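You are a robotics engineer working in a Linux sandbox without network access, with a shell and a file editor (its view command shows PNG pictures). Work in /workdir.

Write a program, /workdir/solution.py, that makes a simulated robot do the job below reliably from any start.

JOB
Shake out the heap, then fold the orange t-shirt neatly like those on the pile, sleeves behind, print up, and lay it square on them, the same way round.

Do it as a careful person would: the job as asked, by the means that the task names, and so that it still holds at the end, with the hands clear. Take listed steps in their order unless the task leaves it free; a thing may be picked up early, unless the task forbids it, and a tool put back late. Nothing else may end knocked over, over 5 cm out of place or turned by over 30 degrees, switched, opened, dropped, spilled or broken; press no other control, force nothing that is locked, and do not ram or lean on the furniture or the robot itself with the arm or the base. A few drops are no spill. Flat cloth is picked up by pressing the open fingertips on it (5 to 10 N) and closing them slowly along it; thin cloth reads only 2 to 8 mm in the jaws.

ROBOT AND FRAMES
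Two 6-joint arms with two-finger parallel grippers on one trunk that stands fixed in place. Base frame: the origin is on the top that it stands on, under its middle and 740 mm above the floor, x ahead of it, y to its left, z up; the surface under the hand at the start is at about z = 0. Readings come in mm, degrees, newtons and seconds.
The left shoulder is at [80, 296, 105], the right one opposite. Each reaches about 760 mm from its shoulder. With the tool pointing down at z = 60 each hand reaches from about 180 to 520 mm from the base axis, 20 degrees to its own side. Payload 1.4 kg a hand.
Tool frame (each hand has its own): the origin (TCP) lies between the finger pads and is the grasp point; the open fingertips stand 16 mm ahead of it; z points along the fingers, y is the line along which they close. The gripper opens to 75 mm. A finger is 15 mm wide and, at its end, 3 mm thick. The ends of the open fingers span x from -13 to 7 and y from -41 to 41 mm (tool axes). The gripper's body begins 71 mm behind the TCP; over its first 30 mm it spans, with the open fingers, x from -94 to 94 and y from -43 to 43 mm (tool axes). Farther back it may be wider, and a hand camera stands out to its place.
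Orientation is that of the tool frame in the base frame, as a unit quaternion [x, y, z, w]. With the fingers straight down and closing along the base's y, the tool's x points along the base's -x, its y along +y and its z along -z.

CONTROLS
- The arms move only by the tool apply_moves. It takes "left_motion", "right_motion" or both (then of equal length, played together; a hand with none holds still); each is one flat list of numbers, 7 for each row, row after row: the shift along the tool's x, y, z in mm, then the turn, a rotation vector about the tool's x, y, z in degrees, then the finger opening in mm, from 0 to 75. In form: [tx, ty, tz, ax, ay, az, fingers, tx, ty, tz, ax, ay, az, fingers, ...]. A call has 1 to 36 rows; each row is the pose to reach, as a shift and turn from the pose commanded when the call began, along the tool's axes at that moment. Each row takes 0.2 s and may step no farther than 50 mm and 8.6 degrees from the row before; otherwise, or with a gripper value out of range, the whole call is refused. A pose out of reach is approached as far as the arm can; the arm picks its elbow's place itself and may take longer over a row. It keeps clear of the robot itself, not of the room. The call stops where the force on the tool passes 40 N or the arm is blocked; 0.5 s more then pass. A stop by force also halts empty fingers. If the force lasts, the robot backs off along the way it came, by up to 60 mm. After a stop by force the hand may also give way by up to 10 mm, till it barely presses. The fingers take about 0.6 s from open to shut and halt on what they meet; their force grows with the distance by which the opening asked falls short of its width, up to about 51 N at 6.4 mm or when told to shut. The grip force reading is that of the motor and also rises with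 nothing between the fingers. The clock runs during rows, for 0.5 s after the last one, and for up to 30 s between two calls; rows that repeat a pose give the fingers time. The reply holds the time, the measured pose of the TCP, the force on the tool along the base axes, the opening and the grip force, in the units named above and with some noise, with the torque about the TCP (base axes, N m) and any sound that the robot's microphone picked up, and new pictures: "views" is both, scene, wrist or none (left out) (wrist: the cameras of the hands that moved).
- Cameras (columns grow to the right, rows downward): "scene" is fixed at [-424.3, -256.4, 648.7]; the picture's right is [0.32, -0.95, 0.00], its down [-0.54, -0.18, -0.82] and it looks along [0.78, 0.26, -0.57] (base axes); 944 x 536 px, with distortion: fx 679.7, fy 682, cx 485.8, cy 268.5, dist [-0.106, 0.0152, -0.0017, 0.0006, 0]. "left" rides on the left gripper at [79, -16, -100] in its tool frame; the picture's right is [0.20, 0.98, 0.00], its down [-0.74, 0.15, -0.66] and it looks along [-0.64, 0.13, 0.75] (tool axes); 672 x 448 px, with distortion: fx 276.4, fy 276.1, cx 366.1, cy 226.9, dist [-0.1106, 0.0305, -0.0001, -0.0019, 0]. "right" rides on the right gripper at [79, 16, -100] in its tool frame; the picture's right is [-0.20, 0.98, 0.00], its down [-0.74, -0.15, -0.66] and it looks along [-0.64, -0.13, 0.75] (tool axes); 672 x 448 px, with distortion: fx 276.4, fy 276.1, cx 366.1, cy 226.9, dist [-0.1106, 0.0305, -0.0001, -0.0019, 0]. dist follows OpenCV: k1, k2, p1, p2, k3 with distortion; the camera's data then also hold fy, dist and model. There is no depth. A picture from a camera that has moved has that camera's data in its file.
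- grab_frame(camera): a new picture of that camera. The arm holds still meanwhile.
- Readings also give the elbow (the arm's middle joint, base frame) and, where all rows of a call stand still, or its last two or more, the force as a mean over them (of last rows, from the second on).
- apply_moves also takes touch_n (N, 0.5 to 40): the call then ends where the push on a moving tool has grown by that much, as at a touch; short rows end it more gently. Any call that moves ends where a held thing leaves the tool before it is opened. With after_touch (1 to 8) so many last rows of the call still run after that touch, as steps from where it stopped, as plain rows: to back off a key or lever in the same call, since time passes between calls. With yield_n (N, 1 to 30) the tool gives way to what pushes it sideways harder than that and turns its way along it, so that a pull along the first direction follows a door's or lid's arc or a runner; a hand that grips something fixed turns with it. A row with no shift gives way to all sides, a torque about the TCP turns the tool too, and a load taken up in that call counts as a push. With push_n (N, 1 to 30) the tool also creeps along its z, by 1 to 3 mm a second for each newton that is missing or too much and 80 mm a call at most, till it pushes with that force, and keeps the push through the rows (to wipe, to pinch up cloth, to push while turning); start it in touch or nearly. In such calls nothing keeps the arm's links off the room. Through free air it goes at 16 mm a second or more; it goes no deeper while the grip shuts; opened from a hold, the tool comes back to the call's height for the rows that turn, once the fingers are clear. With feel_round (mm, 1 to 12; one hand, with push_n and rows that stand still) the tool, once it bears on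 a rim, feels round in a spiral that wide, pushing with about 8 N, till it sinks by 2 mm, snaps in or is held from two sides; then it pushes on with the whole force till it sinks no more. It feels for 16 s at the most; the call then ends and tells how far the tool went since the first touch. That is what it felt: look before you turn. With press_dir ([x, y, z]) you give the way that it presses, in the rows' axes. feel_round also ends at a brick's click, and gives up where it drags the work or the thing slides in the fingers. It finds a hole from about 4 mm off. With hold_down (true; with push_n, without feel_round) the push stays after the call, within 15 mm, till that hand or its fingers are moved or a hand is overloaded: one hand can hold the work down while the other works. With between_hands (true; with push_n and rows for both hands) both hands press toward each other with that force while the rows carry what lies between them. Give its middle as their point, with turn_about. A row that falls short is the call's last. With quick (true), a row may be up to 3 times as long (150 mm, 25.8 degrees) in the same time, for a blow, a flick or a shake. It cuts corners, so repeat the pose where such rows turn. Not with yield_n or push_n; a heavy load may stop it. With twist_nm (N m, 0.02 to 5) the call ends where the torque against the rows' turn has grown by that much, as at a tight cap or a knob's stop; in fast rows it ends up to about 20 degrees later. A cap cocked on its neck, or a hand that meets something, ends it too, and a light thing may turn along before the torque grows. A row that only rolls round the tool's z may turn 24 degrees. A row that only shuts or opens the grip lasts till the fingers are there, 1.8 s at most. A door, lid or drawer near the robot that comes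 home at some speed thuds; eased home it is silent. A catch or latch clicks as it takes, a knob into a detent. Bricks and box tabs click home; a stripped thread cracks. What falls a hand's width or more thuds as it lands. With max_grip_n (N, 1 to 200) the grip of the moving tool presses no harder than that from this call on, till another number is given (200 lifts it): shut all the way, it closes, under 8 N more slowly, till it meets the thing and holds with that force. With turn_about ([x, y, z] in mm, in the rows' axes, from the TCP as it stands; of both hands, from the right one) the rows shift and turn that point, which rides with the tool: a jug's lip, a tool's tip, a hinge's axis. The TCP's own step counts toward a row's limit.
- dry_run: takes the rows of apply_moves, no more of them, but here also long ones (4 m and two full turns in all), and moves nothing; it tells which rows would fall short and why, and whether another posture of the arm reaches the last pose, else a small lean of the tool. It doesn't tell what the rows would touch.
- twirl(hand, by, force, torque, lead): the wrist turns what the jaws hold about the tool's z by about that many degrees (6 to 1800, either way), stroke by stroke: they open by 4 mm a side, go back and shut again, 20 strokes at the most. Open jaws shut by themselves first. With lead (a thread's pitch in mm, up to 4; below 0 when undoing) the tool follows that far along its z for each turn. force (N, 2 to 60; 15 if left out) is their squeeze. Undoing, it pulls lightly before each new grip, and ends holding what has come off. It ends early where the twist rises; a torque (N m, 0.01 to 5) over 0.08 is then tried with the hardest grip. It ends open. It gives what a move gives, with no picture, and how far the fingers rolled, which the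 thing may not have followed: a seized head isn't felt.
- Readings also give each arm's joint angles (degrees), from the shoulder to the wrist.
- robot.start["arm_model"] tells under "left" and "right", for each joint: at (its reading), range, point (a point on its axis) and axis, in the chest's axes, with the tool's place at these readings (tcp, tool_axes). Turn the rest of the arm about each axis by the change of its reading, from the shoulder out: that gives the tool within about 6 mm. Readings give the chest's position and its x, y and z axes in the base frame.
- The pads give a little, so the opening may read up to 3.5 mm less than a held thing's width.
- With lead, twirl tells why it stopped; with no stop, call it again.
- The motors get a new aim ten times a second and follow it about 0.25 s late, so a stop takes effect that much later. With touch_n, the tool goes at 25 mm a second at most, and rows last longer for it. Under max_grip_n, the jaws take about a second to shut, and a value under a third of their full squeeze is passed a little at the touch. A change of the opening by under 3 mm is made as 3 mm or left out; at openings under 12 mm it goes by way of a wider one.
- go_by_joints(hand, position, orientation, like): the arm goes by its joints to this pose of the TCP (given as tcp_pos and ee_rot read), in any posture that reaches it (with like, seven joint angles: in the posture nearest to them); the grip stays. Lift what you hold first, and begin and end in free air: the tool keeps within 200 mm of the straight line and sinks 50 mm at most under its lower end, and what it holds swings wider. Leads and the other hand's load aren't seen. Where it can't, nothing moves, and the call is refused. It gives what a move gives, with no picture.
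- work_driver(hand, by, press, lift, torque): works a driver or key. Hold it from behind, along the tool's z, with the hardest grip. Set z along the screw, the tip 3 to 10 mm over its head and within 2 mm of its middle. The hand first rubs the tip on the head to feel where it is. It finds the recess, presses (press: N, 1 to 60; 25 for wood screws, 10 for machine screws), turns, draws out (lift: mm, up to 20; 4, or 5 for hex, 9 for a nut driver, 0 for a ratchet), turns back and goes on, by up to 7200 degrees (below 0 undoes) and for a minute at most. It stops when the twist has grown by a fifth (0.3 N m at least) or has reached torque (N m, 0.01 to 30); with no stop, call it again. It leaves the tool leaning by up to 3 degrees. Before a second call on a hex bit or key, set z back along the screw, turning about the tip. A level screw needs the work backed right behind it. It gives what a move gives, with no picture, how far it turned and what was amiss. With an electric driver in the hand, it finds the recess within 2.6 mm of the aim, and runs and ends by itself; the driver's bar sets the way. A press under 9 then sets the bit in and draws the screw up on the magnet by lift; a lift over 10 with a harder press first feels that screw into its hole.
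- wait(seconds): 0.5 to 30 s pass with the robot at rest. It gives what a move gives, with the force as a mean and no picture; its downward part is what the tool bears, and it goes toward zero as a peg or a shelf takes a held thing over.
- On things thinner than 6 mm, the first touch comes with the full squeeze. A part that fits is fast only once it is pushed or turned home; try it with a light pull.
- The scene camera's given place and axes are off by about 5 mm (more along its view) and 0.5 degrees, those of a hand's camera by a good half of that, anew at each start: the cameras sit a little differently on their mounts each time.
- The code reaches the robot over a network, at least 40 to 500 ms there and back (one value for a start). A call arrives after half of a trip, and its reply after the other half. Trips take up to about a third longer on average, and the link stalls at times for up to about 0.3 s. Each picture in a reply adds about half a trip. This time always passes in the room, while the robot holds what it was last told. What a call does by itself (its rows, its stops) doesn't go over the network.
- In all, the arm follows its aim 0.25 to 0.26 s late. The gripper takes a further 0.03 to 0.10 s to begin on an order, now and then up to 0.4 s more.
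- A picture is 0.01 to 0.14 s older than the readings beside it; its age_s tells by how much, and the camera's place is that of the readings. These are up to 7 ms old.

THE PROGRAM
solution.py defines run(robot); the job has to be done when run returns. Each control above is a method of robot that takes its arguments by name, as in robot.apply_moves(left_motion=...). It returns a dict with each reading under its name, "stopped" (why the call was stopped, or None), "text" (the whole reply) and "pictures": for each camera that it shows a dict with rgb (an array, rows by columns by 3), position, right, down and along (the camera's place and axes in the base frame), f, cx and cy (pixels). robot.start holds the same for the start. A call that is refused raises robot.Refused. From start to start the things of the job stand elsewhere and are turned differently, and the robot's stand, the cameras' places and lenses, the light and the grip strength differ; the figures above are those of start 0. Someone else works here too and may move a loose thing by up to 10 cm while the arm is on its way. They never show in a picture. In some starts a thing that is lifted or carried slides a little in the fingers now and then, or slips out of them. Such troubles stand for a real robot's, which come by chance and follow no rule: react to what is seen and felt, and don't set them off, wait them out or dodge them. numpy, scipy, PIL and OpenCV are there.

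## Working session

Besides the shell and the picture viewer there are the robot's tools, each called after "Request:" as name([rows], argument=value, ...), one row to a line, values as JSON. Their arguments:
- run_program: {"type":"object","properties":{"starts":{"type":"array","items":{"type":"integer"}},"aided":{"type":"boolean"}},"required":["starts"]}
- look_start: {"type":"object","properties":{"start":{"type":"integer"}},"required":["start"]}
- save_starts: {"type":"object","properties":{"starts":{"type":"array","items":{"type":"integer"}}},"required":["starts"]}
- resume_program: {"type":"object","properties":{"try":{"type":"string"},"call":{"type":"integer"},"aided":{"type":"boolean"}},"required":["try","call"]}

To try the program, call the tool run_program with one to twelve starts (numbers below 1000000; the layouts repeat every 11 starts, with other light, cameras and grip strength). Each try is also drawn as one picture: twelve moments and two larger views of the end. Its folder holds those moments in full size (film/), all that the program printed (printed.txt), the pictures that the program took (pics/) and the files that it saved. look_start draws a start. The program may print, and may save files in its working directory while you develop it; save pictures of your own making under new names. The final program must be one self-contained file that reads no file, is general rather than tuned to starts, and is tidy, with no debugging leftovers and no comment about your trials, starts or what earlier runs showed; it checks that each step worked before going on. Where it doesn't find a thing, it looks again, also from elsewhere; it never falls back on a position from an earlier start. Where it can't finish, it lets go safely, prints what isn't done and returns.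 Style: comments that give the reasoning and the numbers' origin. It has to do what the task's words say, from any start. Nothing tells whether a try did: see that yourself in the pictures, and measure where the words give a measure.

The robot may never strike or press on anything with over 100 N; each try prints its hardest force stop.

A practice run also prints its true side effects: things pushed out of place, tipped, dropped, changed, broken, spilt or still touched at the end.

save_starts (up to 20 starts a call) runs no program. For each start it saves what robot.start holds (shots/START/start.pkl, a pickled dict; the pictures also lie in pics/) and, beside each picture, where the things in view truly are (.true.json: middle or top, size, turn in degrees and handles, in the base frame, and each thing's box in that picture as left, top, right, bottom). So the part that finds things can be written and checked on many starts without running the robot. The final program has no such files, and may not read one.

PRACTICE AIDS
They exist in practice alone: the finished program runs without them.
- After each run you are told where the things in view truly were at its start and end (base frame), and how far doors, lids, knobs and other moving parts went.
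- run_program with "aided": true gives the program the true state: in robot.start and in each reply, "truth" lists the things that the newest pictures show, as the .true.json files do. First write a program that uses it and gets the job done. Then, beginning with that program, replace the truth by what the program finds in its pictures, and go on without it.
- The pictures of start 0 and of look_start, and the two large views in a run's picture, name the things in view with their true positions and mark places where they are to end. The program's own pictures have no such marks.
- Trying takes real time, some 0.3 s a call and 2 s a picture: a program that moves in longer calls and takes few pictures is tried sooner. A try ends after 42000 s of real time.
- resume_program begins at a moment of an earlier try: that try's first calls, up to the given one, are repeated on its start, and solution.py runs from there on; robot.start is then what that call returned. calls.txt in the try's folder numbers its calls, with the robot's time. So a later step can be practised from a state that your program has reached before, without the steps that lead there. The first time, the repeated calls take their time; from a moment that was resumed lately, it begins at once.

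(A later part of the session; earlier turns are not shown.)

```bash
cd /workdir; cat src/b_vision.py src/c_look.py
```

```text
# ---------------------------------------------------------------- pictures

class Picture:
    """A picture with its lens and the camera's best known place."""

    def __init__(self, data, hand=None, q=None):
        self.rgb, self.hand, self.q = data["rgb"], hand, q
        self.matrix = np.array([[data["f"], 0, data["cx"]], [0, data.get("fy", data["f"]), data["cy"]], [0, 0, 1.0]])
        self.dist = np.array(data.get("dist", np.zeros(5)), float)
        self.place = np.array(data["position"], float)
        self.axes = np.stack([data["right"], data["down"], data["along"]], 1).astype(float)
        self.free, self.wood = None, None

    def project(self, points):
        d = (np.asarray(points, float) - self.place) @ self.axes
        x, y = (d[..., i] / np.maximum(d[..., 2], 1.0) for i in (0, 1))
        k1, k2, p1, p2, k3 = self.dist
        r2 = x * x + y * y
        k = 1 + r2 * (k1 + r2 * (k2 + r2 * k3))
        uv = np.stack([x * k + 2 * p1 * x * y + p2 * (r2 + 2 * x * x), y * k + p1 * (r2 + 2 * y * y) + 2 * p2 * x * y], -1)
        uv = uv * self.matrix.diagonal()[:2] + self.matrix[:2, 2]
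        return np.where(((d[..., 2] > 1) & (r2 < 3.5))[..., None], uv, -1000.0).astype(np.float32)

    def sample(self, image, points, outside=0):
        uv = self.project(points)
        return cv2.remap(image, uv[..., 0], uv[..., 1], cv2.INTER_LINEAR, borderValue=(outside,) * 4)

    def logs(self):
        return np.log(cv2.GaussianBlur(self.rgb.astype(np.float32), (0, 0), 0.7) + 4)


class Grid:
    """A map of part of the table: rows run against x and columns against y."""

    def __init__(self, x, y, cell):
        self.cell, self.corner = cell, np.array([x[1], y[1]], float)
        self.xy = np.stack(np.meshgrid(np.arange(x[1], x[0], -cell), np.arange(y[1], y[0], -cell), indexing="ij"), -1)

    def at(self, z):
        return np.dstack([self.xy, np.full(self.xy.shape[:2], float(z))])

    def to_xy(self, row_col):
        return self.corner - self.cell * np.asarray(row_col, float)

    def to_cell(self, xy):
        return (self.corner - np.asarray(xy, float)) / self.cell

    def read(self, image, xy):
        cells = self.to_cell(xy)
        return ndimage.map_coordinates(np.asarray(image, np.float32), [cells[..., 0], cells[..., 1]], order=1, mode="nearest")


def blur(image, sigma, weight=None):
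    if weight is None:
        return cv2.GaussianBlur(np.asarray(image, np.float32), (0, 0), sigma)
    return blur(image * weight, sigma) / (blur(weight, sigma) + 1e-4)


def disc(radius):
    return cv2.getStructuringElement(cv2.MORPH_ELLIPSE, (2 * int(radius) + 1,) * 2)


def morph(mask, operation, radius):
    return cv2.morphologyEx(mask.astype(np.uint8), operation, disc(radius)) > 0


def chroma(logs):
    """log(R/G) and log(G/B): shade drops out, and a colour cast only shifts them."""
    return logs[..., :2] - logs[..., 1:]


# The open gripper as the left hand's camera sees it, in focal lengths from the picture's centre.
# The right camera sees its mirror image.
OWN_GRIPPER = np.array([[-0.28, -0.21], [-0.88, 0.27], [-0.70, 0.58], [-0.52, 0.85], [0.52, 0.85], [0.77, 0.54],
                        [0.50, 0.11], [0.28, -0.11], [0.22, 0.41], [0.05, 0.41], [0.0, 0.48], [-0.42, 0.47]])


def unhidden(picture, balls):
    """Which pixels are not covered by the camera's own gripper or by the given balls."""
    free = np.ones(picture.rgb.shape[:2], np.uint8)
    if picture.hand:
        outline = OWN_GRIPPER * [SIDE[picture.hand], 1] * picture.matrix[0, 0] + picture.matrix[:2, 2]
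        cv2.fillPoly(free, [outline.astype(np.int32)], 0)
        free = cv2.erode(free, disc(8))
    for ball in balls:
        sight = unit(ball[:3] - picture.place)
        across = unit(np.cross(sight, [0.3, 0.2, 1.0]))
        ring = np.array([direction(a) for a in range(0, 360, 30)]) @ [across, np.cross(sight, across)]
        uv = picture.project(ball[:3] + 1.1 * ball[3] * ring)
        if (uv[:, 0] > -999).sum() > 2:
            cv2.fillConvexPoly(free, cv2.convexHull(uv[uv[:, 0] > -999].astype(np.int32)), 0)
    free[:2], free[-2:], free[:, :2], free[:, -2:] = 0, 0, 0, 0
    return cv2.erode(free, disc(4))


def wood_colour(pictures):
    """The chroma of the bare table in one camera's pictures: the commonest one where the table should be."""
    points = Grid((100, 420), (-420, 420), 5.0).at(0)
    colours = np.vstack([p.sample(chroma(p.logs()), points)[(p.sample(p.free, points) > 0) & (p.sample(p.rgb[..., 0], points) < 250)]
                         for p in pictures])
    counts, a, b = np.histogram2d(*colours.T, bins=75, range=[[-0.4, 1.1]] * 2)
    i, j = np.unravel_index(blur(counts, 1.2).argmax(), counts.shape)
    return np.array([a[i], b[j]], np.float32) + 0.01


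def bare_wood(picture, grid):
    """Log brightness of the table from above, and where bare wood is seen."""
    points = grid.at(0)
    logs = picture.sample(picture.logs(), points)
    off = np.abs(blur(chroma(logs), 1.5) - picture.wood)
    bare = (picture.sample(picture.free, points) > 0) & (off[..., 0] < 0.08) & (off[..., 1] < 0.11)
    return logs.mean(-1), bare & (logs[..., 0] < np.log(252))


# ---------------------------------------------------------------- calibration

def grain(picture, grid):
    """The wood's grain and marks from above, evened out in contrast so that shadows drop out."""
    shade, bare = bare_wood(picture, grid)
    steep = picture.place[2] / np.linalg.norm(grid.at(0) - picture.place, axis=-1) > 0.42
    bare = morph(morph(bare & steep, cv2.MORPH_CLOSE, 1), cv2.MORPH_ERODE, 2).astype(np.float32)
    detail = blur(shade, 1.0, bare) - blur(shade, 3.5, bare)
    return bare * detail / np.sqrt(blur(detail ** 2, 8, bare) + 1e-5), cv2.blur(bare, (49, 49))


def match_grain(first, second, grid, search, tolerance):
    """Pairs of table points that show the same patch of grain in two pictures."""
    (a, a_share), (b, b_share), half = first, second, 24
    b = cv2.copyMakeBorder(b, *[search] * 4, cv2.BORDER_CONSTANT)
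    pairs = []
    for i in range(half, a.shape[0] - half, half):
        for j in range(half, a.shape[1] - half, half):
            if a_share[i, j] < 0.7 or b_share[i, j] < 0.6:
                continue
            fit = cv2.matchTemplate(b[i - half:i + half + 1 + 2 * search, j - half:j + half + 1 + 2 * search],
                                    a[i - half:i + half + 1, j - half:j + half + 1], cv2.TM_CCORR_NORMED)
            _, top, _, (x, y) = cv2.minMaxLoc(fit)
            if top > 0.4 and 0 < x < 2 * search and 0 < y < 2 * search:
                dy, dx = ((q - p) / (2 * (2 * top - p - q) + 1e-9)
                          for p, q in ((fit[y - 1, x], fit[y + 1, x]), (fit[y, x - 1], fit[y, x + 1])))
                pairs.append(grid.to_xy([[i, j], [i + y + dy - search, j + x + dx - search]]))
    if len(pairs) < 6:
        return np.zeros((0, 2, 2))
    pairs = np.array(pairs)
    _, agree = cv2.estimateAffine2D(pairs[:, 0].copy(), pairs[:, 1].copy(), ransacReprojThreshold=tolerance)
    return pairs[agree.ravel() > 0] if agree is not None and agree.sum() >= 6 else pairs[:0]


def camera_slopes(arm, q):
    """How a hand camera's turn (degrees) and place (mm) follow the arm's 15 unknown errors."""
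    turns, shifts = arm.links(np.array([q, arm.zero]))
    axes = (turns @ arm.axes[..., None])[..., 0]
    points = (turns @ arm.points[..., None])[..., 0] + shifts
    tcp, tool_axes, _ = arm.read_pose(np.array([q, arm.zero]))
    # The errors are taken about the start posture, where the TCP is right to a few millimetres.
    home = np.radians(np.cross(axes[1], tcp[1] - points[1])).T
    swing = np.radians(np.cross(axes[0], arm.lens(tcp[0], tool_axes[0])[0] - points[0])).T
    none = np.zeros((3, 3))
    return np.block([[axes[0].T, none, tool_axes[0], none], [swing - home, np.eye(3), none, tool_axes[0]]]), home


def calibrate(pictures, arms):
    """Finds the arms' and cameras' errors that make all pictures agree about the table's grain.

    The hands stand 2 to 6 degrees from their readings, which is centimetres on the table. Nearly
    all of it acts as fixed offsets of the wrist's joints. Returns the number of matched patches."""
    n, grid = len(pictures), Grid((-50, 450), (-640, 640), 1.5)
    spread = np.r_[0.4, 0.4, 0.5, 2.0, 2.0, 2.5, [2.5] * 3, [0.3] * 3, [2.2] * 3]
    slopes, own = np.zeros((n, 6, 2, 15)), np.tile([0.5] * 3 + [6.0] * 3, (n, 1))      # scene camera, as stated
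    for i, p in enumerate(pictures):
        if p.hand:
            slopes[i, :, HANDS.index(p.hand)] = camera_slopes(arms[p.hand], p.q)[0]
            own[i] = [0.25] * 3 + [1.0] * 3            # play in the joints, different in each picture
    slopes, prior = slopes.reshape(6 * n, 30), np.tile(spread, 2) ** 2
    stiffness = np.linalg.inv(slopes * prior @ slopes.T + np.diag(own.ravel() ** 2))
    places, axes = np.array([p.place for p in pictures]), np.array([p.axes for p in pictures])
    errors, count = np.zeros((n, 6)), 0

    def on_table(errors, which, rays):
        origin, ray = (places + errors[:, 3:])[which], ((turn(errors[:, :3]) @ axes)[which] @ rays[..., None])[..., 0]
        return origin[:, :2] - ray[:, :2] * (origin[:, 2] / ray[:, 2])[:, None]

    for search, scale in ((30, 6.0), (8, 1.5)):          # coarse, then fine: cells to search, mm to tolerate
        grains = [grain(p, grid) for p in pictures]
        found = [(i, j, match_grain(grains[i], grains[j], grid, search, 2 * scale)) for i in range(n) for j in range(i)]
        which = np.concatenate([np.tile([i, j], (len(m), 1)) for i, j, m in found])
        spots, count = np.concatenate([m for _, _, m in found]), len(which)
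        if count == 0:
            break
        sight = np.dstack([spots, np.zeros((count, 2))]) - np.array([p.place for p in pictures])[which]
        rays = (sight[:, :, None] @ np.array([p.axes for p in pictures])[which])[:, :, 0]
        for _ in range(8):
            hits = [on_table(errors, which[:, s], rays[:, s]) for s in (0, 1)]
            miss, slope = hits[0] - hits[1], np.zeros((count, 2, n, 6))
            for k, nudge in enumerate(0.01 * np.eye(6)):
                for s, sign in ((0, 100), (1, -100)):
                    slope[np.arange(count), :, which[:, s], k] = sign * (on_table(errors + nudge, which[:, s], rays[:, s]) - hits[s])
            # Neighbouring patches overlap and err together, so each counts as if good to 3 mm only.
            weight = np.repeat(1 / (1 + (miss ** 2).sum(1) / scale ** 2) / 9, 2)
            slope = slope.reshape(2 * count, 6 * n)
            errors -= np.linalg.solve(slope.T * weight @ slope + stiffness,
                                      slope.T @ (weight * miss.ravel()) + stiffness @ errors.ravel()).reshape(n, 6)
        for p, place, frame, error in zip(pictures, places, axes, errors):
            p.place, p.axes = place + error[3:], turn(error[:3]) @ frame
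    for h, found in zip(HANDS, (prior * (slopes.T @ stiffness @ errors.ravel())).reshape(2, 15)):
        arm = arms[h]
        arm.shift = found[6:9] - camera_slopes(arm, arm.zero)[1] @ found[:6]
        arm.offset, arm.mount_turn, arm.mount_shift = found[:6], found[9:12], found[12:]
    return count


# ---------------------------------------------------------------- the shirt from above

TABLE = Grid((-40, 470), (-480, 480), 2.0)

# The shirt's top edge from shoulder to shoulder, measured on it lying flat: mm along and across.
YOKE = np.array([[np.interp(abs(b), [0, 30, 50, 58, 115], [-15, -11, 0, -8, -38]), b] for b in range(-105, 106, 7)])


def biggest(mask):
    labels, count = ndimage.label(mask)
    return labels == 1 + np.bincount(labels.ravel())[1:].argmax() if count else mask


def left_of(u):
    """The direction a quarter turn to the left."""
    return np.asarray(u)[..., ::-1] * [-1.0, 1.0]


def redness(picture, points):
    """About 0 on wood and 1 on the orange cloth; NaN where the picture can't tell."""
    logs = picture.sample(picture.logs(), points)
    tint = blur(chroma(logs), 0.7) - picture.wood
    # The cloth exceeds the wood by 0.35 in log(R/G) and 0.22 in log(G/B); clipped red leaves the second.
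    score = np.where(logs[..., 0] < np.log(246), tint[..., 0] / 0.35, np.maximum(tint[..., 0] / 0.35, tint[..., 1] / 0.22))
    grey = (tint.sum(-1) < -0.22) & ~morph(tint.sum(-1) < -0.6, cv2.MORPH_DILATE, 3)        # the robot, or a wall
    grey = morph(morph(grey, cv2.MORPH_OPEN, 2), cv2.MORPH_DILATE, 1)
    return np.where((picture.sample(picture.free, points) > 0) & ~grey, score, np.nan)


def blueness(picture, points):
    """Over 0.5 on the pile's top, which exceeds the wood by 0.75 in log(B/R); the robot and the walls reach 0.5."""
    logs = picture.sample(picture.logs(), points)
    excess = (picture.wood - blur(chroma(logs), 0.7)).sum(-1) + 0.15 * (logs[..., 2] > np.log(250))
    return np.where(picture.sample(picture.free, points) > 0, excess - 0.08, np.nan)


class Sight:
    """A shirt's outline, put together from several pictures, as if it all lay at the height z."""

    def __init__(self, pictures, room, z=3.0, grid=TABLE, colour=redness):
        self.grid, self.pictures, self.z = grid, pictures, z
        x, y = grid.xy[..., 0], grid.xy[..., 1]
        # Raised cloth hides table behind it, so a spot is cloth only if no camera sees wood there.
        scores = np.array([colour(p, grid.at(z)) for p in pictures])
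        score = np.fmin.reduce(scores)
        nearest = ndimage.distance_transform_edt(np.isnan(score), return_distances=False, return_indices=True)
        on_table = (x < room.far + 5) & (y < room.left + 15) & (y > room.right - 15)
        cloth = morph((score[tuple(nearest)] > 0.5) & on_table, cv2.MORPH_OPEN, 1)
        self.mask = ndimage.binary_fill_holes(biggest(morph(cloth, cv2.MORPH_CLOSE, 2)))
        self.area = self.mask.sum() * grid.cell ** 2
        if self.area < 4000:
            raise Trouble("the %s is not to be seen on the table" % ("orange shirt" if colour is redness else "pile"))
        self.centre = grid.xy[self.mask].mean(0)
        contour = max(cv2.findContours(self.mask.astype(np.uint8), cv2.RETR_EXTERNAL, cv2.CHAIN_APPROX_NONE)[0], key=len)
        self.outline = grid.to_xy(contour[:, 0, ::-1])
        # Seen only from more than 45 degrees aside, a raised edge seems as far out of its place as it is high.
        steep = [np.linalg.norm(self.outline - p.place[:2], axis=1) < p.place[2] - z for p in pictures]
        self.unseen = self.outline[~(np.isfinite(scores[:, contour[:, 0, 1], contour[:, 0, 0]]) & steep).any(0)]
        self.depth = grid.cell * (ndimage.distance_transform_edt(self.mask) - ndimage.distance_transform_edt(~self.mask))

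    def inward(self, point, radius=35.0):
        """The way into the cloth from a point on its outline."""
        near = self.mask & (np.linalg.norm(self.grid.xy - point, axis=-1) < radius)
        return unit(self.grid.xy[near].mean(0) - point) if near.any() else unit(self.centre - point)

    def farthest(self, way):
        return self.outline[(self.outline @ way).argmax()]

    def fill(self, points):
        """The share of cloth within 30 mm: a half on a straight edge, a quarter at a square corner."""
        patch = disc(30 / self.grid.cell).astype(np.float32)
        return self.grid.read(cv2.filter2D(self.mask.astype(np.float32), -1, patch / patch.sum()), np.asarray(points))

    def corner(self, merit):
        """The point of the outline with the best merit (mm); a square corner gets 25 mm more than an edge."""
        return self.outline[(merit - 100 * self.fill(self.outline)).argmax()]

    def ends(self):
        """The two points of the outline that lie farthest apart, the one to the left first."""
        some = self.outline[::2]
        i, j = np.unravel_index(np.linalg.norm(some[:, None] - some, axis=-1).argmax(), (len(some),) * 2)
        return (some[i], some[j]) if some[i][1] > some[j][1] else (some[j], some[i])

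    def border(self, start, way):
        """Where the cloth ends for good, going from this point in this direction."""
        ray = start + np.arange(0, 400.0)[:, None] * way
        on = np.flatnonzero(self.grid.read(self.depth, ray) > 0)
        if not len(on):
            raise Trouble("the cloth is not where it should be")
        return ray[on[-1]]

    def misfit(self, points):
        """The mean distance of rows of points from the outline; no point counts for more than 12 mm."""
        return np.minimum(np.abs(self.grid.read(self.depth, points)), 12).mean(-1)

    def yoke(self, toward, shape=YOKE):
        """The middle between the collar's tips, the way that the collar points, and the misfit."""
        best = np.array([*self.farthest(toward), heading(toward)])
        for reach_mm, reach_deg in ((84, 20), (8, 4)):
            poses = best + np.array(list(itertools.product(*[np.linspace(-r, r, n) for r, n in (
                (reach_mm, 29), (reach_mm, 29), (reach_deg, 9))])))
            along = direction(poses[:, 2]).T[:, None]
            misfit = self.misfit(poses[:, None, :2] + shape[:, :1] * along + shape[:, 1:] * left_of(along))
            best = poses[misfit.argmin()]
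        return best[:2], direction(best[2]), misfit.min()

    def hem(self, headings=range(0, 360, 2), widths=(235, 305)):
        """The best straight end with two square corners: its middle, outward way, width and misfit."""
        best = (None, None, 0.0, 12.0)
        for u in direction(np.array(headings)).T:
            a, b = self.outline @ u, self.outline @ left_of(u)
            edge = np.median(a[a > a.max() - 16])
            flanks = b[(a < edge - 25) & (a > edge - 70)]
            if len(flanks) and widths[0] < np.ptp(flanks) < widths[1]:
                low, high = np.median(flanks[flanks < flanks.min() + 16]), np.median(flanks[flanks > flanks.max() - 16])
                shape = [(edge, t) for t in np.linspace(low + 20, high - 20, 14)]
                shape += [(edge - t, side) for t in (22, 36, 50, 64) for side in (low, high)]
                misfit = self.misfit(np.array(shape) @ [u, left_of(u)])
                if misfit < best[3]:
                    best = (edge * u + (low + high) / 2 * left_of(u), u, high - low, misfit)
        return best

    def emblem(self):
        """The middle and the area of the print, which is about three times as bright in blue as the cloth."""
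        points, pale = self.grid.at(self.z), []
        for p in self.pictures:
            blue, seen = p.sample(p.logs()[..., 2], points), self.mask & (p.sample(p.free, points) > 0)
            if seen.sum() > 500:
                pale.append(np.where(seen, blue - np.median(blue[seen]) > 0.62, np.nan))
        seen = np.isfinite(pale)
        share = np.nansum(pale, 0) / np.maximum(seen.sum(0), 1)
        blob = ndimage.binary_fill_holes(biggest(morph((share > 0.4) & (self.depth > 6), cv2.MORPH_OPEN, 2)))
        return (self.grid.xy[blob].mean(0) if blob.any() else None), blob.sum() * self.grid.cell ** 2


class Box:
    """The smallest rectangle round a folded shirt; `up` is that side's way which is nearest to the given one."""

    def __init__(self, sight, up=None):
        xy = sight.grid.xy[sight.mask]

        def bounds(u):
            return np.percentile(xy @ np.array([u, left_of(u)]).T, [1, 99], axis=0)

        ways = direction((0 if up is None else heading(up)) + np.arange(-45, 45, 1.0)).T
        self.up = min(ways, key=lambda u: np.prod(np.ptp(bounds(u), axis=0)))
        if up is None:
            # The shoulders slope, so the outline stays farthest from the corners at the collar's end.
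            ways = direction(heading(self.up) + np.arange(0, 360, 90)).T
            self.up = min(ways, key=lambda u: sum(sight.grid.read(sight.depth, np.array(
                [[bounds(u)[1, 0], b] for b in bounds(u)[:, 1]]) @ [u, left_of(u)])))
        low, high = bounds(self.up)
        self.centre, self.size = (low + high) / 2 @ [self.up, left_of(self.up)], (high - low) / 0.98 + 3
        self.fill = sight.area / np.prod(self.size)

    def corners(self):
        return self.centre + np.array([[-1, -1], [-1, 1], [1, 1], [1, -1]]) * self.size / 2 @ [self.up, left_of(self.up)]


def table_ends(pictures, grid, axis):
    """The coordinates along this axis at which most pictures show a straight edge, or none shows wood.

    Colour alone won't do, since wooden furniture may stand next to the table."""
    points, steps, foreign, seen = grid.at(0), 0, 0, 10
    for p in pictures:
        logs = p.sample(p.logs(), points)
        pile = morph(morph(blueness(p, points) > 0.6, cv2.MORPH_OPEN, 5), cv2.MORPH_DILATE, 8)
        clear = (p.sample(p.free, points) > 0) & ~pile
        clear = np.roll(clear, 2, axis) & np.roll(clear, -2, axis)
        step = np.abs(np.roll(logs, 2, axis) - np.roll(logs, -2, axis)).max(-1) > 0.12
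        steps, seen = steps + (clear & step).sum(1 - axis), seen + clear.sum(1 - axis)
        foreign = foreign + (clear & ~bare_wood(p, grid)[1] & (logs[..., 0] < np.log(250))).sum(1 - axis)
    return grid.xy[..., axis].mean(1 - axis)[(steps > 0.66 * seen) | (foreign > 0.85 * seen) | (seen < 25)]


def measure_room(pictures, room):
    """Sets the room's bounds at the table's first edges beyond the arms; an edge is felt 4 mm before its middle."""
    x = table_ends(pictures, Grid((300, 600), (-400, 400), 3.0), 0)
    room.far = x[x > 340].min(initial=600) + 4
    y = table_ends(pictures, Grid((130, room.far - 12), (-900, 900), 3.0), 1)
    room.left, room.right = y[y > 380].min(initial=900) + 4, y[y < -380].max(initial=-900) - 4
```

```bash
cd /workdir; cat src/d_hands.py
```

```text
# ---------------------------------------------------------------- handling cloth

# Joint postures; the arms mirror each other, so one list does for both.
SURVEY = np.array([7.0, -20, 97, 83, 46, 102])      # camera 440 mm over the table's middle, looking down
PARKED = np.array([-2.0, -30, 100, 82, 90, 0])      # out of the other arm's way
LIFTED = np.array([-2.0, -35, 70, 70, 90, 0])       # and out of its view, should it have to look across
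LOOKOUTS = np.array([[22.0, -8, 92, 84, 90, -60], [-5, -14, 102, 64, 90, 50]])      # the wrist rolled either way

SCOOP_TILT = 40.0       # as flat as the hand can lie before its body meets the table


class Hands(Mover):
    """Looks at cloth, pinches it, and carries it."""

    def __init__(self, robot):
        super().__init__(robot)
        self.wood = {}              # the table's colour, by camera
        self.eyes = HANDS           # the hands whose cameras are of use
        self.lead = "right"         # the hand on the side where the table is longer, and the pile can wait

    def settle_in(self):
        """Looks over the table from several postures, to learn its colour, its ends and the arms' errors."""
        pictures = [self.picture(camera, data) for camera, data in self.robot.start["pictures"].items()]
        for q in (*LOOKOUTS, SURVEY):
            self.go(dict.fromkeys(HANDS, q), {"hold": HANDS, "rows": 2})
            pictures += [self.picture(h) for h in HANDS]
        pictures.append(self.picture("scene"))
        for camera in (*HANDS, "scene"):
            own = [p for p in pictures if (p.hand or "scene") == camera]
            self.wood[camera] = wood_colour(own)
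            for p in own:
                p.wood = self.wood[camera]
        glare = {h: np.mean([(p.rgb[..., 0] > 250)[p.free > 0].mean() for p in pictures if p.hand == h]) for h in HANDS}
        self.eyes = [h for h in HANDS if glare[h] < max(0.55, min(glare.values()) + 0.01)]
        if calibrate(pictures, self.arms) < 50:
            raise Trouble("the cameras show too little of the table to guide the hands")
        measure_room(pictures, self.room)
        self.lead = "left" if self.room.left > -self.room.right else "right"
        log('calib', self.room.far, self.room.left, self.room.right, glare, self.eyes); save_state(self, pictures)  #D
        return [p for p in pictures if p.hand in (*self.eyes, None)]

    def picture(self, camera, data=None):
        data = data or self.grab(camera)
        hand = camera if camera in HANDS else None
        p = Picture(data, hand, self.joints(hand) if hand else None)
        if hand:
            tcp, axes, _ = self.arms[hand].true_pose(p.q)
            p.place, p.axes = self.arms[hand].lens(tcp[0], axes[0])
        balls = [self.arms[h].balls(self.joints(h))[:9 if h == hand else None] for h in HANDS]
        p.free, p.wood = unhidden(p, np.vstack(balls + [self.room.fixed[:4]])), self.wood.get(camera)
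        return p

    def grab(self, camera):
        reply = self.robot.grab_frame(camera=camera)
        self.reply = {**self.reply, **reply}
        return reply["pictures"][camera]

    def go(self, *steps, **options):
        """A move that is to run to its end. Where the robot won't follow, the rest is planned more cautiously."""
        why = self.move(*steps, **options)
        for self.room.caution in (8.0, 20.0):
            if why == "out of reach":
                self.anchor()
                why = self.move({key: value for step in steps for key, value in step.items()})
        self.room.caution = 0.0
        if why:
            raise Trouble("a move was cut short: " + why)

    def natural(self, h, xy, z, yaw=None):
        """An easy pose at this place: leaning away from the arm's base the more the higher it is.

        With `yaw` the hand rolls, as far as it can, to close square to that heading."""
        outward = heading(np.asarray(xy) - self.arms[h].base)
        roll = 0.0 if yaw is None else np.clip(outward - yaw, -108, 108)
        return xyz(xy, z), tool(outward, np.interp(z, [80, 380, 540], [0, 50, 85])) @ turn([0, 0, roll])

    def yaw(self, h):
        """The hand's heading, square to its closing line, counted on from the arm's own without a wrap."""
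        arm = self.arms[h]
        outward = heading(arm.tip()[:2] - arm.base)
        return outward + wrap(heading(arm.orientation()[:, 1]) - 90 - outward)

    def travel(self, goal, grip):
        """Takes empty hands to these postures: together, or one after the other where that keeps them apart."""
        def crowding(steps):
            q, worst = {h: self.arms[h].q for h in HANDS}, 0.0
            for step in steps:
                path = {h: np.linspace(q[h], step.get(h, q[h]), 12) for h in HANDS}
                read = {h: self.arms[h].read_pose(path[h])[2] for h in HANDS}
                worst += sum(self.arms[h].crowding(path[h], self.arms[h].true_pose(path[h])[2], read[h], read[OTHER[h]]).max(1).sum()
                             for h in HANDS)
                q = {**q, **step}
            return worst + 20 * len(steps)

        orders = [[goal]] + [[{h: goal[h]}, goal] for h in goal] + [[{OTHER[h]: PARKED}, {h: goal[h]}, goal] for h in goal]
        self.go(*[{**step, "grip": grip} for step in min(orders, key=crowding)])

    def look_at(self, target, height=340.0, offset=(0, 0)):
        """A picture of the target from about so high over it, and so far to the side."""
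        h = max(self.eyes, key=lambda h: SIDE[h] * target[1])
        arm = self.arms[h]
        lens_at = arm.lens_at + arm.mount_shift
        ray = turn(arm.mount_turn) @ arm.lens_axes @ unit([0, -0.42, 1.0])      # clear of the hand's own fingers

        def task(tcp, axes):
            place = tcp + axes @ lens_at
            return np.hstack([300 * (axes @ ray - unit(target - place)), (place - target - xyz(offset, height)) * [0.3, 0.3, 0.5]])

        outward = heading(target[:2] - arm.base)
        idle = LIFTED if SIDE[h] * target[1] < -150 else PARKED
        found = [self.solve({h: task}, {h: np.array([-SIDE[h] * outward, -20, 100, 80, 90, roll]), OTHER[h]: idle})
                 for roll in (-90, 0, 90)]
        self.travel(min(found, key=lambda f: f[1])[0], OPEN)
        self.robot.wait(seconds=0.5)
        return self.picture(h)

    def survey(self, z=3.0):
        """The shirt as both hands see it from above, with further looks at what is hidden from there."""
        self.travel(dict.fromkeys(HANDS, SURVEY), OPEN)
        self.robot.wait(seconds=0.5)
        pictures = [self.picture(h) for h in self.eyes]
        if len(pictures) == 1:
            pictures.append(self.look_at(xyz((260, -80 * SIDE[self.eyes[0]]), 0), 400))
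        for _ in range(2):
            sight = Sight(pictures, self.room, z)
            hidden = sight.unseen[sight.unseen[:, 0] > 90]          # nearer than that, no hand can pinch anyway
            if len(hidden) < 8:
                break
            spot = hidden[np.linalg.norm(hidden - sight.centre, axis=1).argmin()]
            pictures.append(self.look_at(xyz(spot, 0)))
        self.anchor()
        return Sight(pictures, self.room, z)

    def inspect(self, spot, z, colour):
        """A close look from above, from more sides where a part of the outline is hidden."""
        pictures = []
        for offset in ((45, 20), (-50, -20), (0, 60)):
            pictures.append(self.look_at(xyz(spot, z), 340, offset))
            grid = Grid((spot[0] - 260, spot[0] + 260), (spot[1] - 260, spot[1] + 260), 2.0)
            sight = Sight(pictures, self.room, z, grid, colour)
            if len(pictures) > 1 and len(sight.unseen) < 25 and np.linalg.norm(sight.centre - spot) < 70:
                break
            spot = sight.centre
        self.anchor()
        return sight

    def search(self, guess, z, colour):
        """Yields close looks at what has this colour: first at the guessed place, then all along the table."""
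        places = [np.array([230.0, y]) for y in np.linspace(self.room.right + 190, self.room.left - 190, 4)]
        for spot in [guess] + sorted(places, key=lambda place: abs(place[1] - guess[1])):
            try:
                yield self.inspect(spot, z, colour)
            except Trouble:
                self.anchor()

    def find_shirt(self):
        try:
            return self.survey()
        except Trouble:
            self.anchor()
        for sight in self.search(np.array([230.0, 560 * SIDE[self.lead]]), 10, redness):
            return sight
        raise Trouble("the orange shirt is not to be seen on the table")

    def pinch_postures(self, grasps, turning=0.0):
        """The best postures for {hand: (spot, heading along which it closes)}, and their cost.

        Of a hand's two ways round, that one is preferred which leaves room for `turning` afterwards."""
        choices, parked = [], dict.fromkeys(HANDS, PARKED)
        for h, (spot, closing) in grasps.items():
            yaw = heading(spot - self.arms[h].base)
            # Each hand is first placed alone, leaning away from the other, so that they meet from their own sides.
            away = unit(spot - np.mean([s for s, _ in grasps.values()], 0))
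            lean = turn(15 * np.cross([0, 0, 1], xyz(away, 0)))
            choices.append([(h, reach(xyz(spot, 0), tool(yaw + roll), (1.5, 0.2, 0.4)),
                             self.solve({h: reach(xyz(spot, 0), lean @ tool(yaw + roll))},
                                        {**parked, h: np.array([-SIDE[h] * yaw, 5, 115, 50, 90, np.clip(SIDE[h] * roll, -110, 110)])})[0][h],
                             0.01 * (yaw + roll + turning + 35 * SIDE[h]) ** 2)
                            for roll in wrap(closing + np.array([90, 270]) - yaw) if abs(roll) < 130])
        found = []
        for choice in itertools.product(*choices):
            q, cost = self.solve({h: task for h, task, _, _ in choice}, {**parked, **{h: seed for h, _, seed, _ in choice}})
            found.append((cost + sum(twist for _, _, _, twist in choice), q, cost))
        return min(found, key=lambda f: f[0])[1:]

    def plan(self, path):
        """The worst cost and the postures along a path of {hand: (tip, axes, firmness)}, with each hand either way round."""
        options, parked = [], dict.fromkeys(HANDS, PARKED)
        for h, (tip, axes, _) in path[0].items():
            outward, own = heading(tip[:2] - self.arms[h].base), []
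            # Each hand is first placed alone, leaning away from the other, so that they meet from their own sides.
            away = unit(xyz(tip - path[0].get(OTHER[h], path[0][h])[0], 0))
            lean = turn(30 * np.cross([0, 0, 1], away))
            for flip in (turn([0, 0, 0]), turn([0, 0, 180])):
                roll = wrap(heading((axes @ flip)[:, 1]) - 90 - outward)
                if abs(roll) < 140:
                    seed = np.array([-SIDE[h] * outward, 5, 115, 50, 90, np.clip(SIDE[h] * roll, -110, 110)])
                    own.append((h, flip, self.solve({h: reach(tip, lean @ axes @ flip)}, {**parked, h: seed})[0][h]))
            options.append(own)
        found = []
        for choice in itertools.product(*options):
            tasks = [{h: reach(step[h][0], step[h][1] @ flip, step[h][2]) for h, flip, _ in choice} for step in path]
            solved = [self.solve(tasks[0], {**parked, **{h: seed for h, _, seed in choice}})]
            for task in tasks[1:]:
                solved.append(self.solve(task, solved[-1][0]))
            # Hands this close together have many poor ways of wedging, so each posture is also tried from the next.
            for k in reversed(range(len(path) - 1)):
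                solved[k] = min(solved[k], self.solve(tasks[k], solved[k + 1][0]), key=lambda f: f[1])
            found.append((max(cost for _, cost in solved), [q for q, _ in solved]))
            log('  plan', [round(cost) for _, cost in solved])  #D
        return min(found, key=lambda f: f[0], default=(np.inf, None))

    def approach(self, hands, q, z, grip):
        """Brings the empty hands to the height z over these postures; two hands come in from farther apart."""
        above = self.postures({h: self.raised(h, z, q[h]) for h in hands}, q)
        tips = {h: self.arms[h].tip(above[h]) for h in hands}
        apart = {h: 45 * unit(tips[h] - tips.get(OTHER[h], tips[h])) + [0, 0, 25] for h in hands}
        self.travel(self.postures({h: (tips[h] + apart[h], self.arms[h].orientation(above[h])) for h in hands}, above), grip)
        self.go({**{h: above[h] for h in hands}, "straight": True})

    def follow(self, hands, postures, pace):
        self.go(*[{**{h: q[h] for h in hands}, "straight": True} for q in postures], pace=pace)

    def raised(self, h, z, q=None):
        """The hand's pose with its fingertips at another height."""
        arm = self.arms[h]
        return xyz(arm.tip(q), z), arm.orientation(q)

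    def shut(self, hands, poses, opening):
        """Closes the jaws in a second, while the hands follow poses(share closed, extra depth)."""
        # Rows that only shut the grip wait for the fingers, so the push is varied a little from row to row.
        # Cloth that slips along a closing finger is reported as lost, which ends the call: then go on closing.
        for _ in range(4):
            done = 1 - max(self.arms[h].grip for h in hands) / opening
            shares = [share for share in (0.17, 0.34, 0.51, 0.68, 1.0) if share > done + 0.05 or share == 1]
            rows = [{**poses(share, 2.5 * (k % 2)), "grip": opening * (1 - share)} for k, share in enumerate(shares, 1)]
            if not self.move(poses(done, 0), *rows, {**poses(1, 0), "rows": 2}):
                return
        raise Trouble("the fingers could not close on the cloth")

    def pinch(self, grasps, opening=40.0, hover=60.0, turning=0.0, floor=0.0):
        """Presses the open fingertips on the cloth with 7 N (the arm gives 1 mm a newton) and closes them."""
        q, cost = self.pinch_postures(grasps, turning)
        if cost > 900:
            raise Trouble("the hands can't get at the cloth there")
        self.travel(self.postures({h: self.raised(h, floor + hover, q[h]) for h in grasps}, q), opening)
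        self.go({**{h: self.raised(h, floor + 14, q[h]) for h in grasps}, "pace": 0.6},
                {**{h: self.raised(h, floor - 4, q[h]) for h in grasps}, "rows": 2})
        level = {h: self.arms[h].tip(self.joints(h))[2] for h in grasps}
        log('level', level)  #D
        self.shut(grasps, lambda share, more: {h: self.raised(h, level[h] - 7 - more, q[h]) for h in grasps}, opening)
        if not all(self.holds(h) for h in grasps):
            self.release(list(grasps))
            raise Missed("a pinch took no cloth")

    def scoop(self, edges, onward, bite, opening, floor=0.0):
        """Takes folded edges {hand: (spot, way in)}: the lower finger slides under and the upper one comes down.

        Returns the postures for `onward`, the path that is to follow."""
        def pose(h, axes, depth, z, gap):
            across = axes[:, 1] * np.sign(axes[2, 1])             # from the lower finger to the upper one
            return xyz(edges[h][0] + depth * edges[h][1], z) + (gap / 2 + 2) * across, axes

        cost, postures = self.plan([{h: (*pose(h, tilted(-inward, SCOOP_TILT), depth, floor, gap), (1.0, 0.5, 0.6)) for h, (_, inward) in edges.items()}
                                    for depth, gap in ((-14, opening), (bite, 0))] + onward)
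        if cost > 900:
            raise Trouble("the hands can't get at the folded shirt")
        hands, axes = list(edges), {h: self.arms[h].orientation(postures[0][h]) for h in edges}

        def poses(depth, z, gap):
            return {h: pose(h, axes[h], depth, z[h] if isinstance(z, dict) else z, gap) for h in hands}

        self.approach(hands, postures[0], floor + 85, opening)
        self.go({**poses(-14, floor + 12, opening), "pace": 0.6}, {**poses(-14, floor - 3, opening), "rows": 2})
        level = {h: self.arms[h].tip(self.joints(h))[2] - pose(h, axes[h], 0, 0, opening)[0][2] for h in hands}
        log('level', level)  #D
        self.go({**poses(bite - 6, {h: level[h] - 4 for h in hands}, opening), "rows": 4})
        self.shut(hands, lambda share, more: poses(bite - 6 * (1 - share), {h: level[h] - 3 - more for h in hands}, opening * (1 - share)), opening)
        if not all(self.holds(h, 3.0) for h in hands):         # four layers and more read over 3.5 mm
            self.withdraw(hands, 45.0)
            raise Missed("the fingers did not get round all layers")
        return postures[2:]

    def withdraw(self, hands, opening=26.0):
        """Lets go of a scooped edge: the fingers come out along themselves, and only then rise."""
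        poses = {h: (self.arms[h].tip(), self.arms[h].orientation()) for h in hands}
        self.go(*[{**{h: (tip - back * xyz(unit(axes[:2, 2]), 0) + [0, 0, rise], axes) for h, (tip, axes) in poses.items()},
                   "grip": opening, "rows": 3} for back, rise in ((0, 7), (38, 16), (48, 90))])

    def holds(self, h, least=0.7):
        """Empty jaws read 0, and one doubled layer reads 2 mm."""
        return self.reply[h + "_opening"] > least

    def check_hold(self, hands):
        for h in hands:
            if not self.holds(h):
                raise Trouble("the %s hand holds no cloth" % h)

    def release(self, hands, opening=30.0, away=(0, 0), height=70.0):
        tips = {h: self.arms[h].tip() for h in hands}
        self.go({**{h: self.raised(h, tips[h][2] + 7) for h in hands}, "grip": opening, "rows": 3},
                {**{h: (xyz(tips[h][:2] + away, tips[h][2] + height), self.arms[h].orientation()) for h in hands}, "pace": 0.7})

    def shake(self, hands, times=2, drop=100.0):
        top = {h: self.arms[h].q for h in hands}
        low = self.postures({h: self.raised(h, self.arms[h].tip()[2] - drop) for h in hands},
                            {h: self.arms[h].q for h in HANDS})
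        self.go(*[{h: low[h] for h in hands}, top] * times, {**top, "rows": 2}, quick=True)

    def hoist(self, h, goal):
        """Lifts the shirt till it hangs free over the goal. The hand goes round its base, and rises early on a long way."""
        arm = self.arms[h]
        *here, z = arm.tip()
        ways = np.array([here, goal]) - arm.base
        polar, steps = np.array([[np.linalg.norm(way), heading(way)] for way in ways]), []
        for share in np.linspace(0, 1, 5):
            radius, bearing = (1 - share) * polar[0] + share * polar[1]
            spot = np.minimum(arm.base + radius * direction(bearing), [self.room.far - 70, np.inf])
            risen = share * max(1.0, np.linalg.norm(ways[1] - ways[0]) / 300)
            steps.append({h: self.natural(h, spot, max(z, np.interp(risen, [0, 0.5, 1], [130, 350, 510])))})
        self.go(*steps)
        self.check_hold([h])

    def trail(self, h, x=255.0):
        """Lets the shirt hang from one hand, shakes it, and trails it out along the table."""
        self.hoist(h, (x, 0))
        self.shake([h])
        self.check_hold([h])
        self.go(*[{h: self.natural(h, (x, SIDE[h] * y), z)} for y, z in ((-170, 410), (30, 170), (215, 20))])
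        self.check_hold([h])
        self.release([h])


class Line:
    """The stretch of cloth between the two hands; they turn with it, so that it isn't twisted."""

    def __init__(self, hands):
        self.hands = hands
        left, right = (hands.arms[h].tip()[:2] for h in HANDS)
        self.centre, self.span = (left + right) / 2, np.linalg.norm(left - right)
        self.heading = 90 + wrap(heading(left - right) - 90)
        self.skew = {h: hands.yaw(h) - self.heading for h in HANDS}

    def at(self, centre, z, along=90.0, span=None):
        half = (span or self.span) / 2 * direction(along)
        return {h: self.hands.natural(h, np.asarray(centre) + SIDE[h] * half, z, along + self.skew[h]) for h in HANDS}

    def hang(self, x, z, longest):
        """Lifts the line, turns it parallel to the wall, and draws it taut."""
        hands, goal = self.hands, np.array([x, 0.0])
        self.span = min(self.span, longest) - 20
        hands.go({h: hands.raised(h, 45) for h in HANDS},
                 self.at(0.7 * self.centre + 0.3 * goal, 0.55 * z, 0.7 * self.heading + 27), self.at(goal, z))
        hands.check_hold(HANDS)
        hands.move(self.at(goal, z, span=longest), touch_n=4.0)
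        self.span = np.linalg.norm(np.subtract(*[hands.arms[h].tip(hands.joints(h)) for h in HANDS])) - 4
        hands.go(self.at(goal, z))
        hands.check_hold(HANDS)

    def lay(self, path, y=0.0):
        """Takes the line through these points (x, z), with a pause for the swing at the first, and lets go."""
        steps = [{**self.at((x, y), z), "pace": 0.7} for x, z in path]
        self.hands.go(steps[0], {**steps[0], "rows": 2}, *steps[1:])
        self.hands.check_hold(HANDS)
        self.hands.release(HANDS)
```

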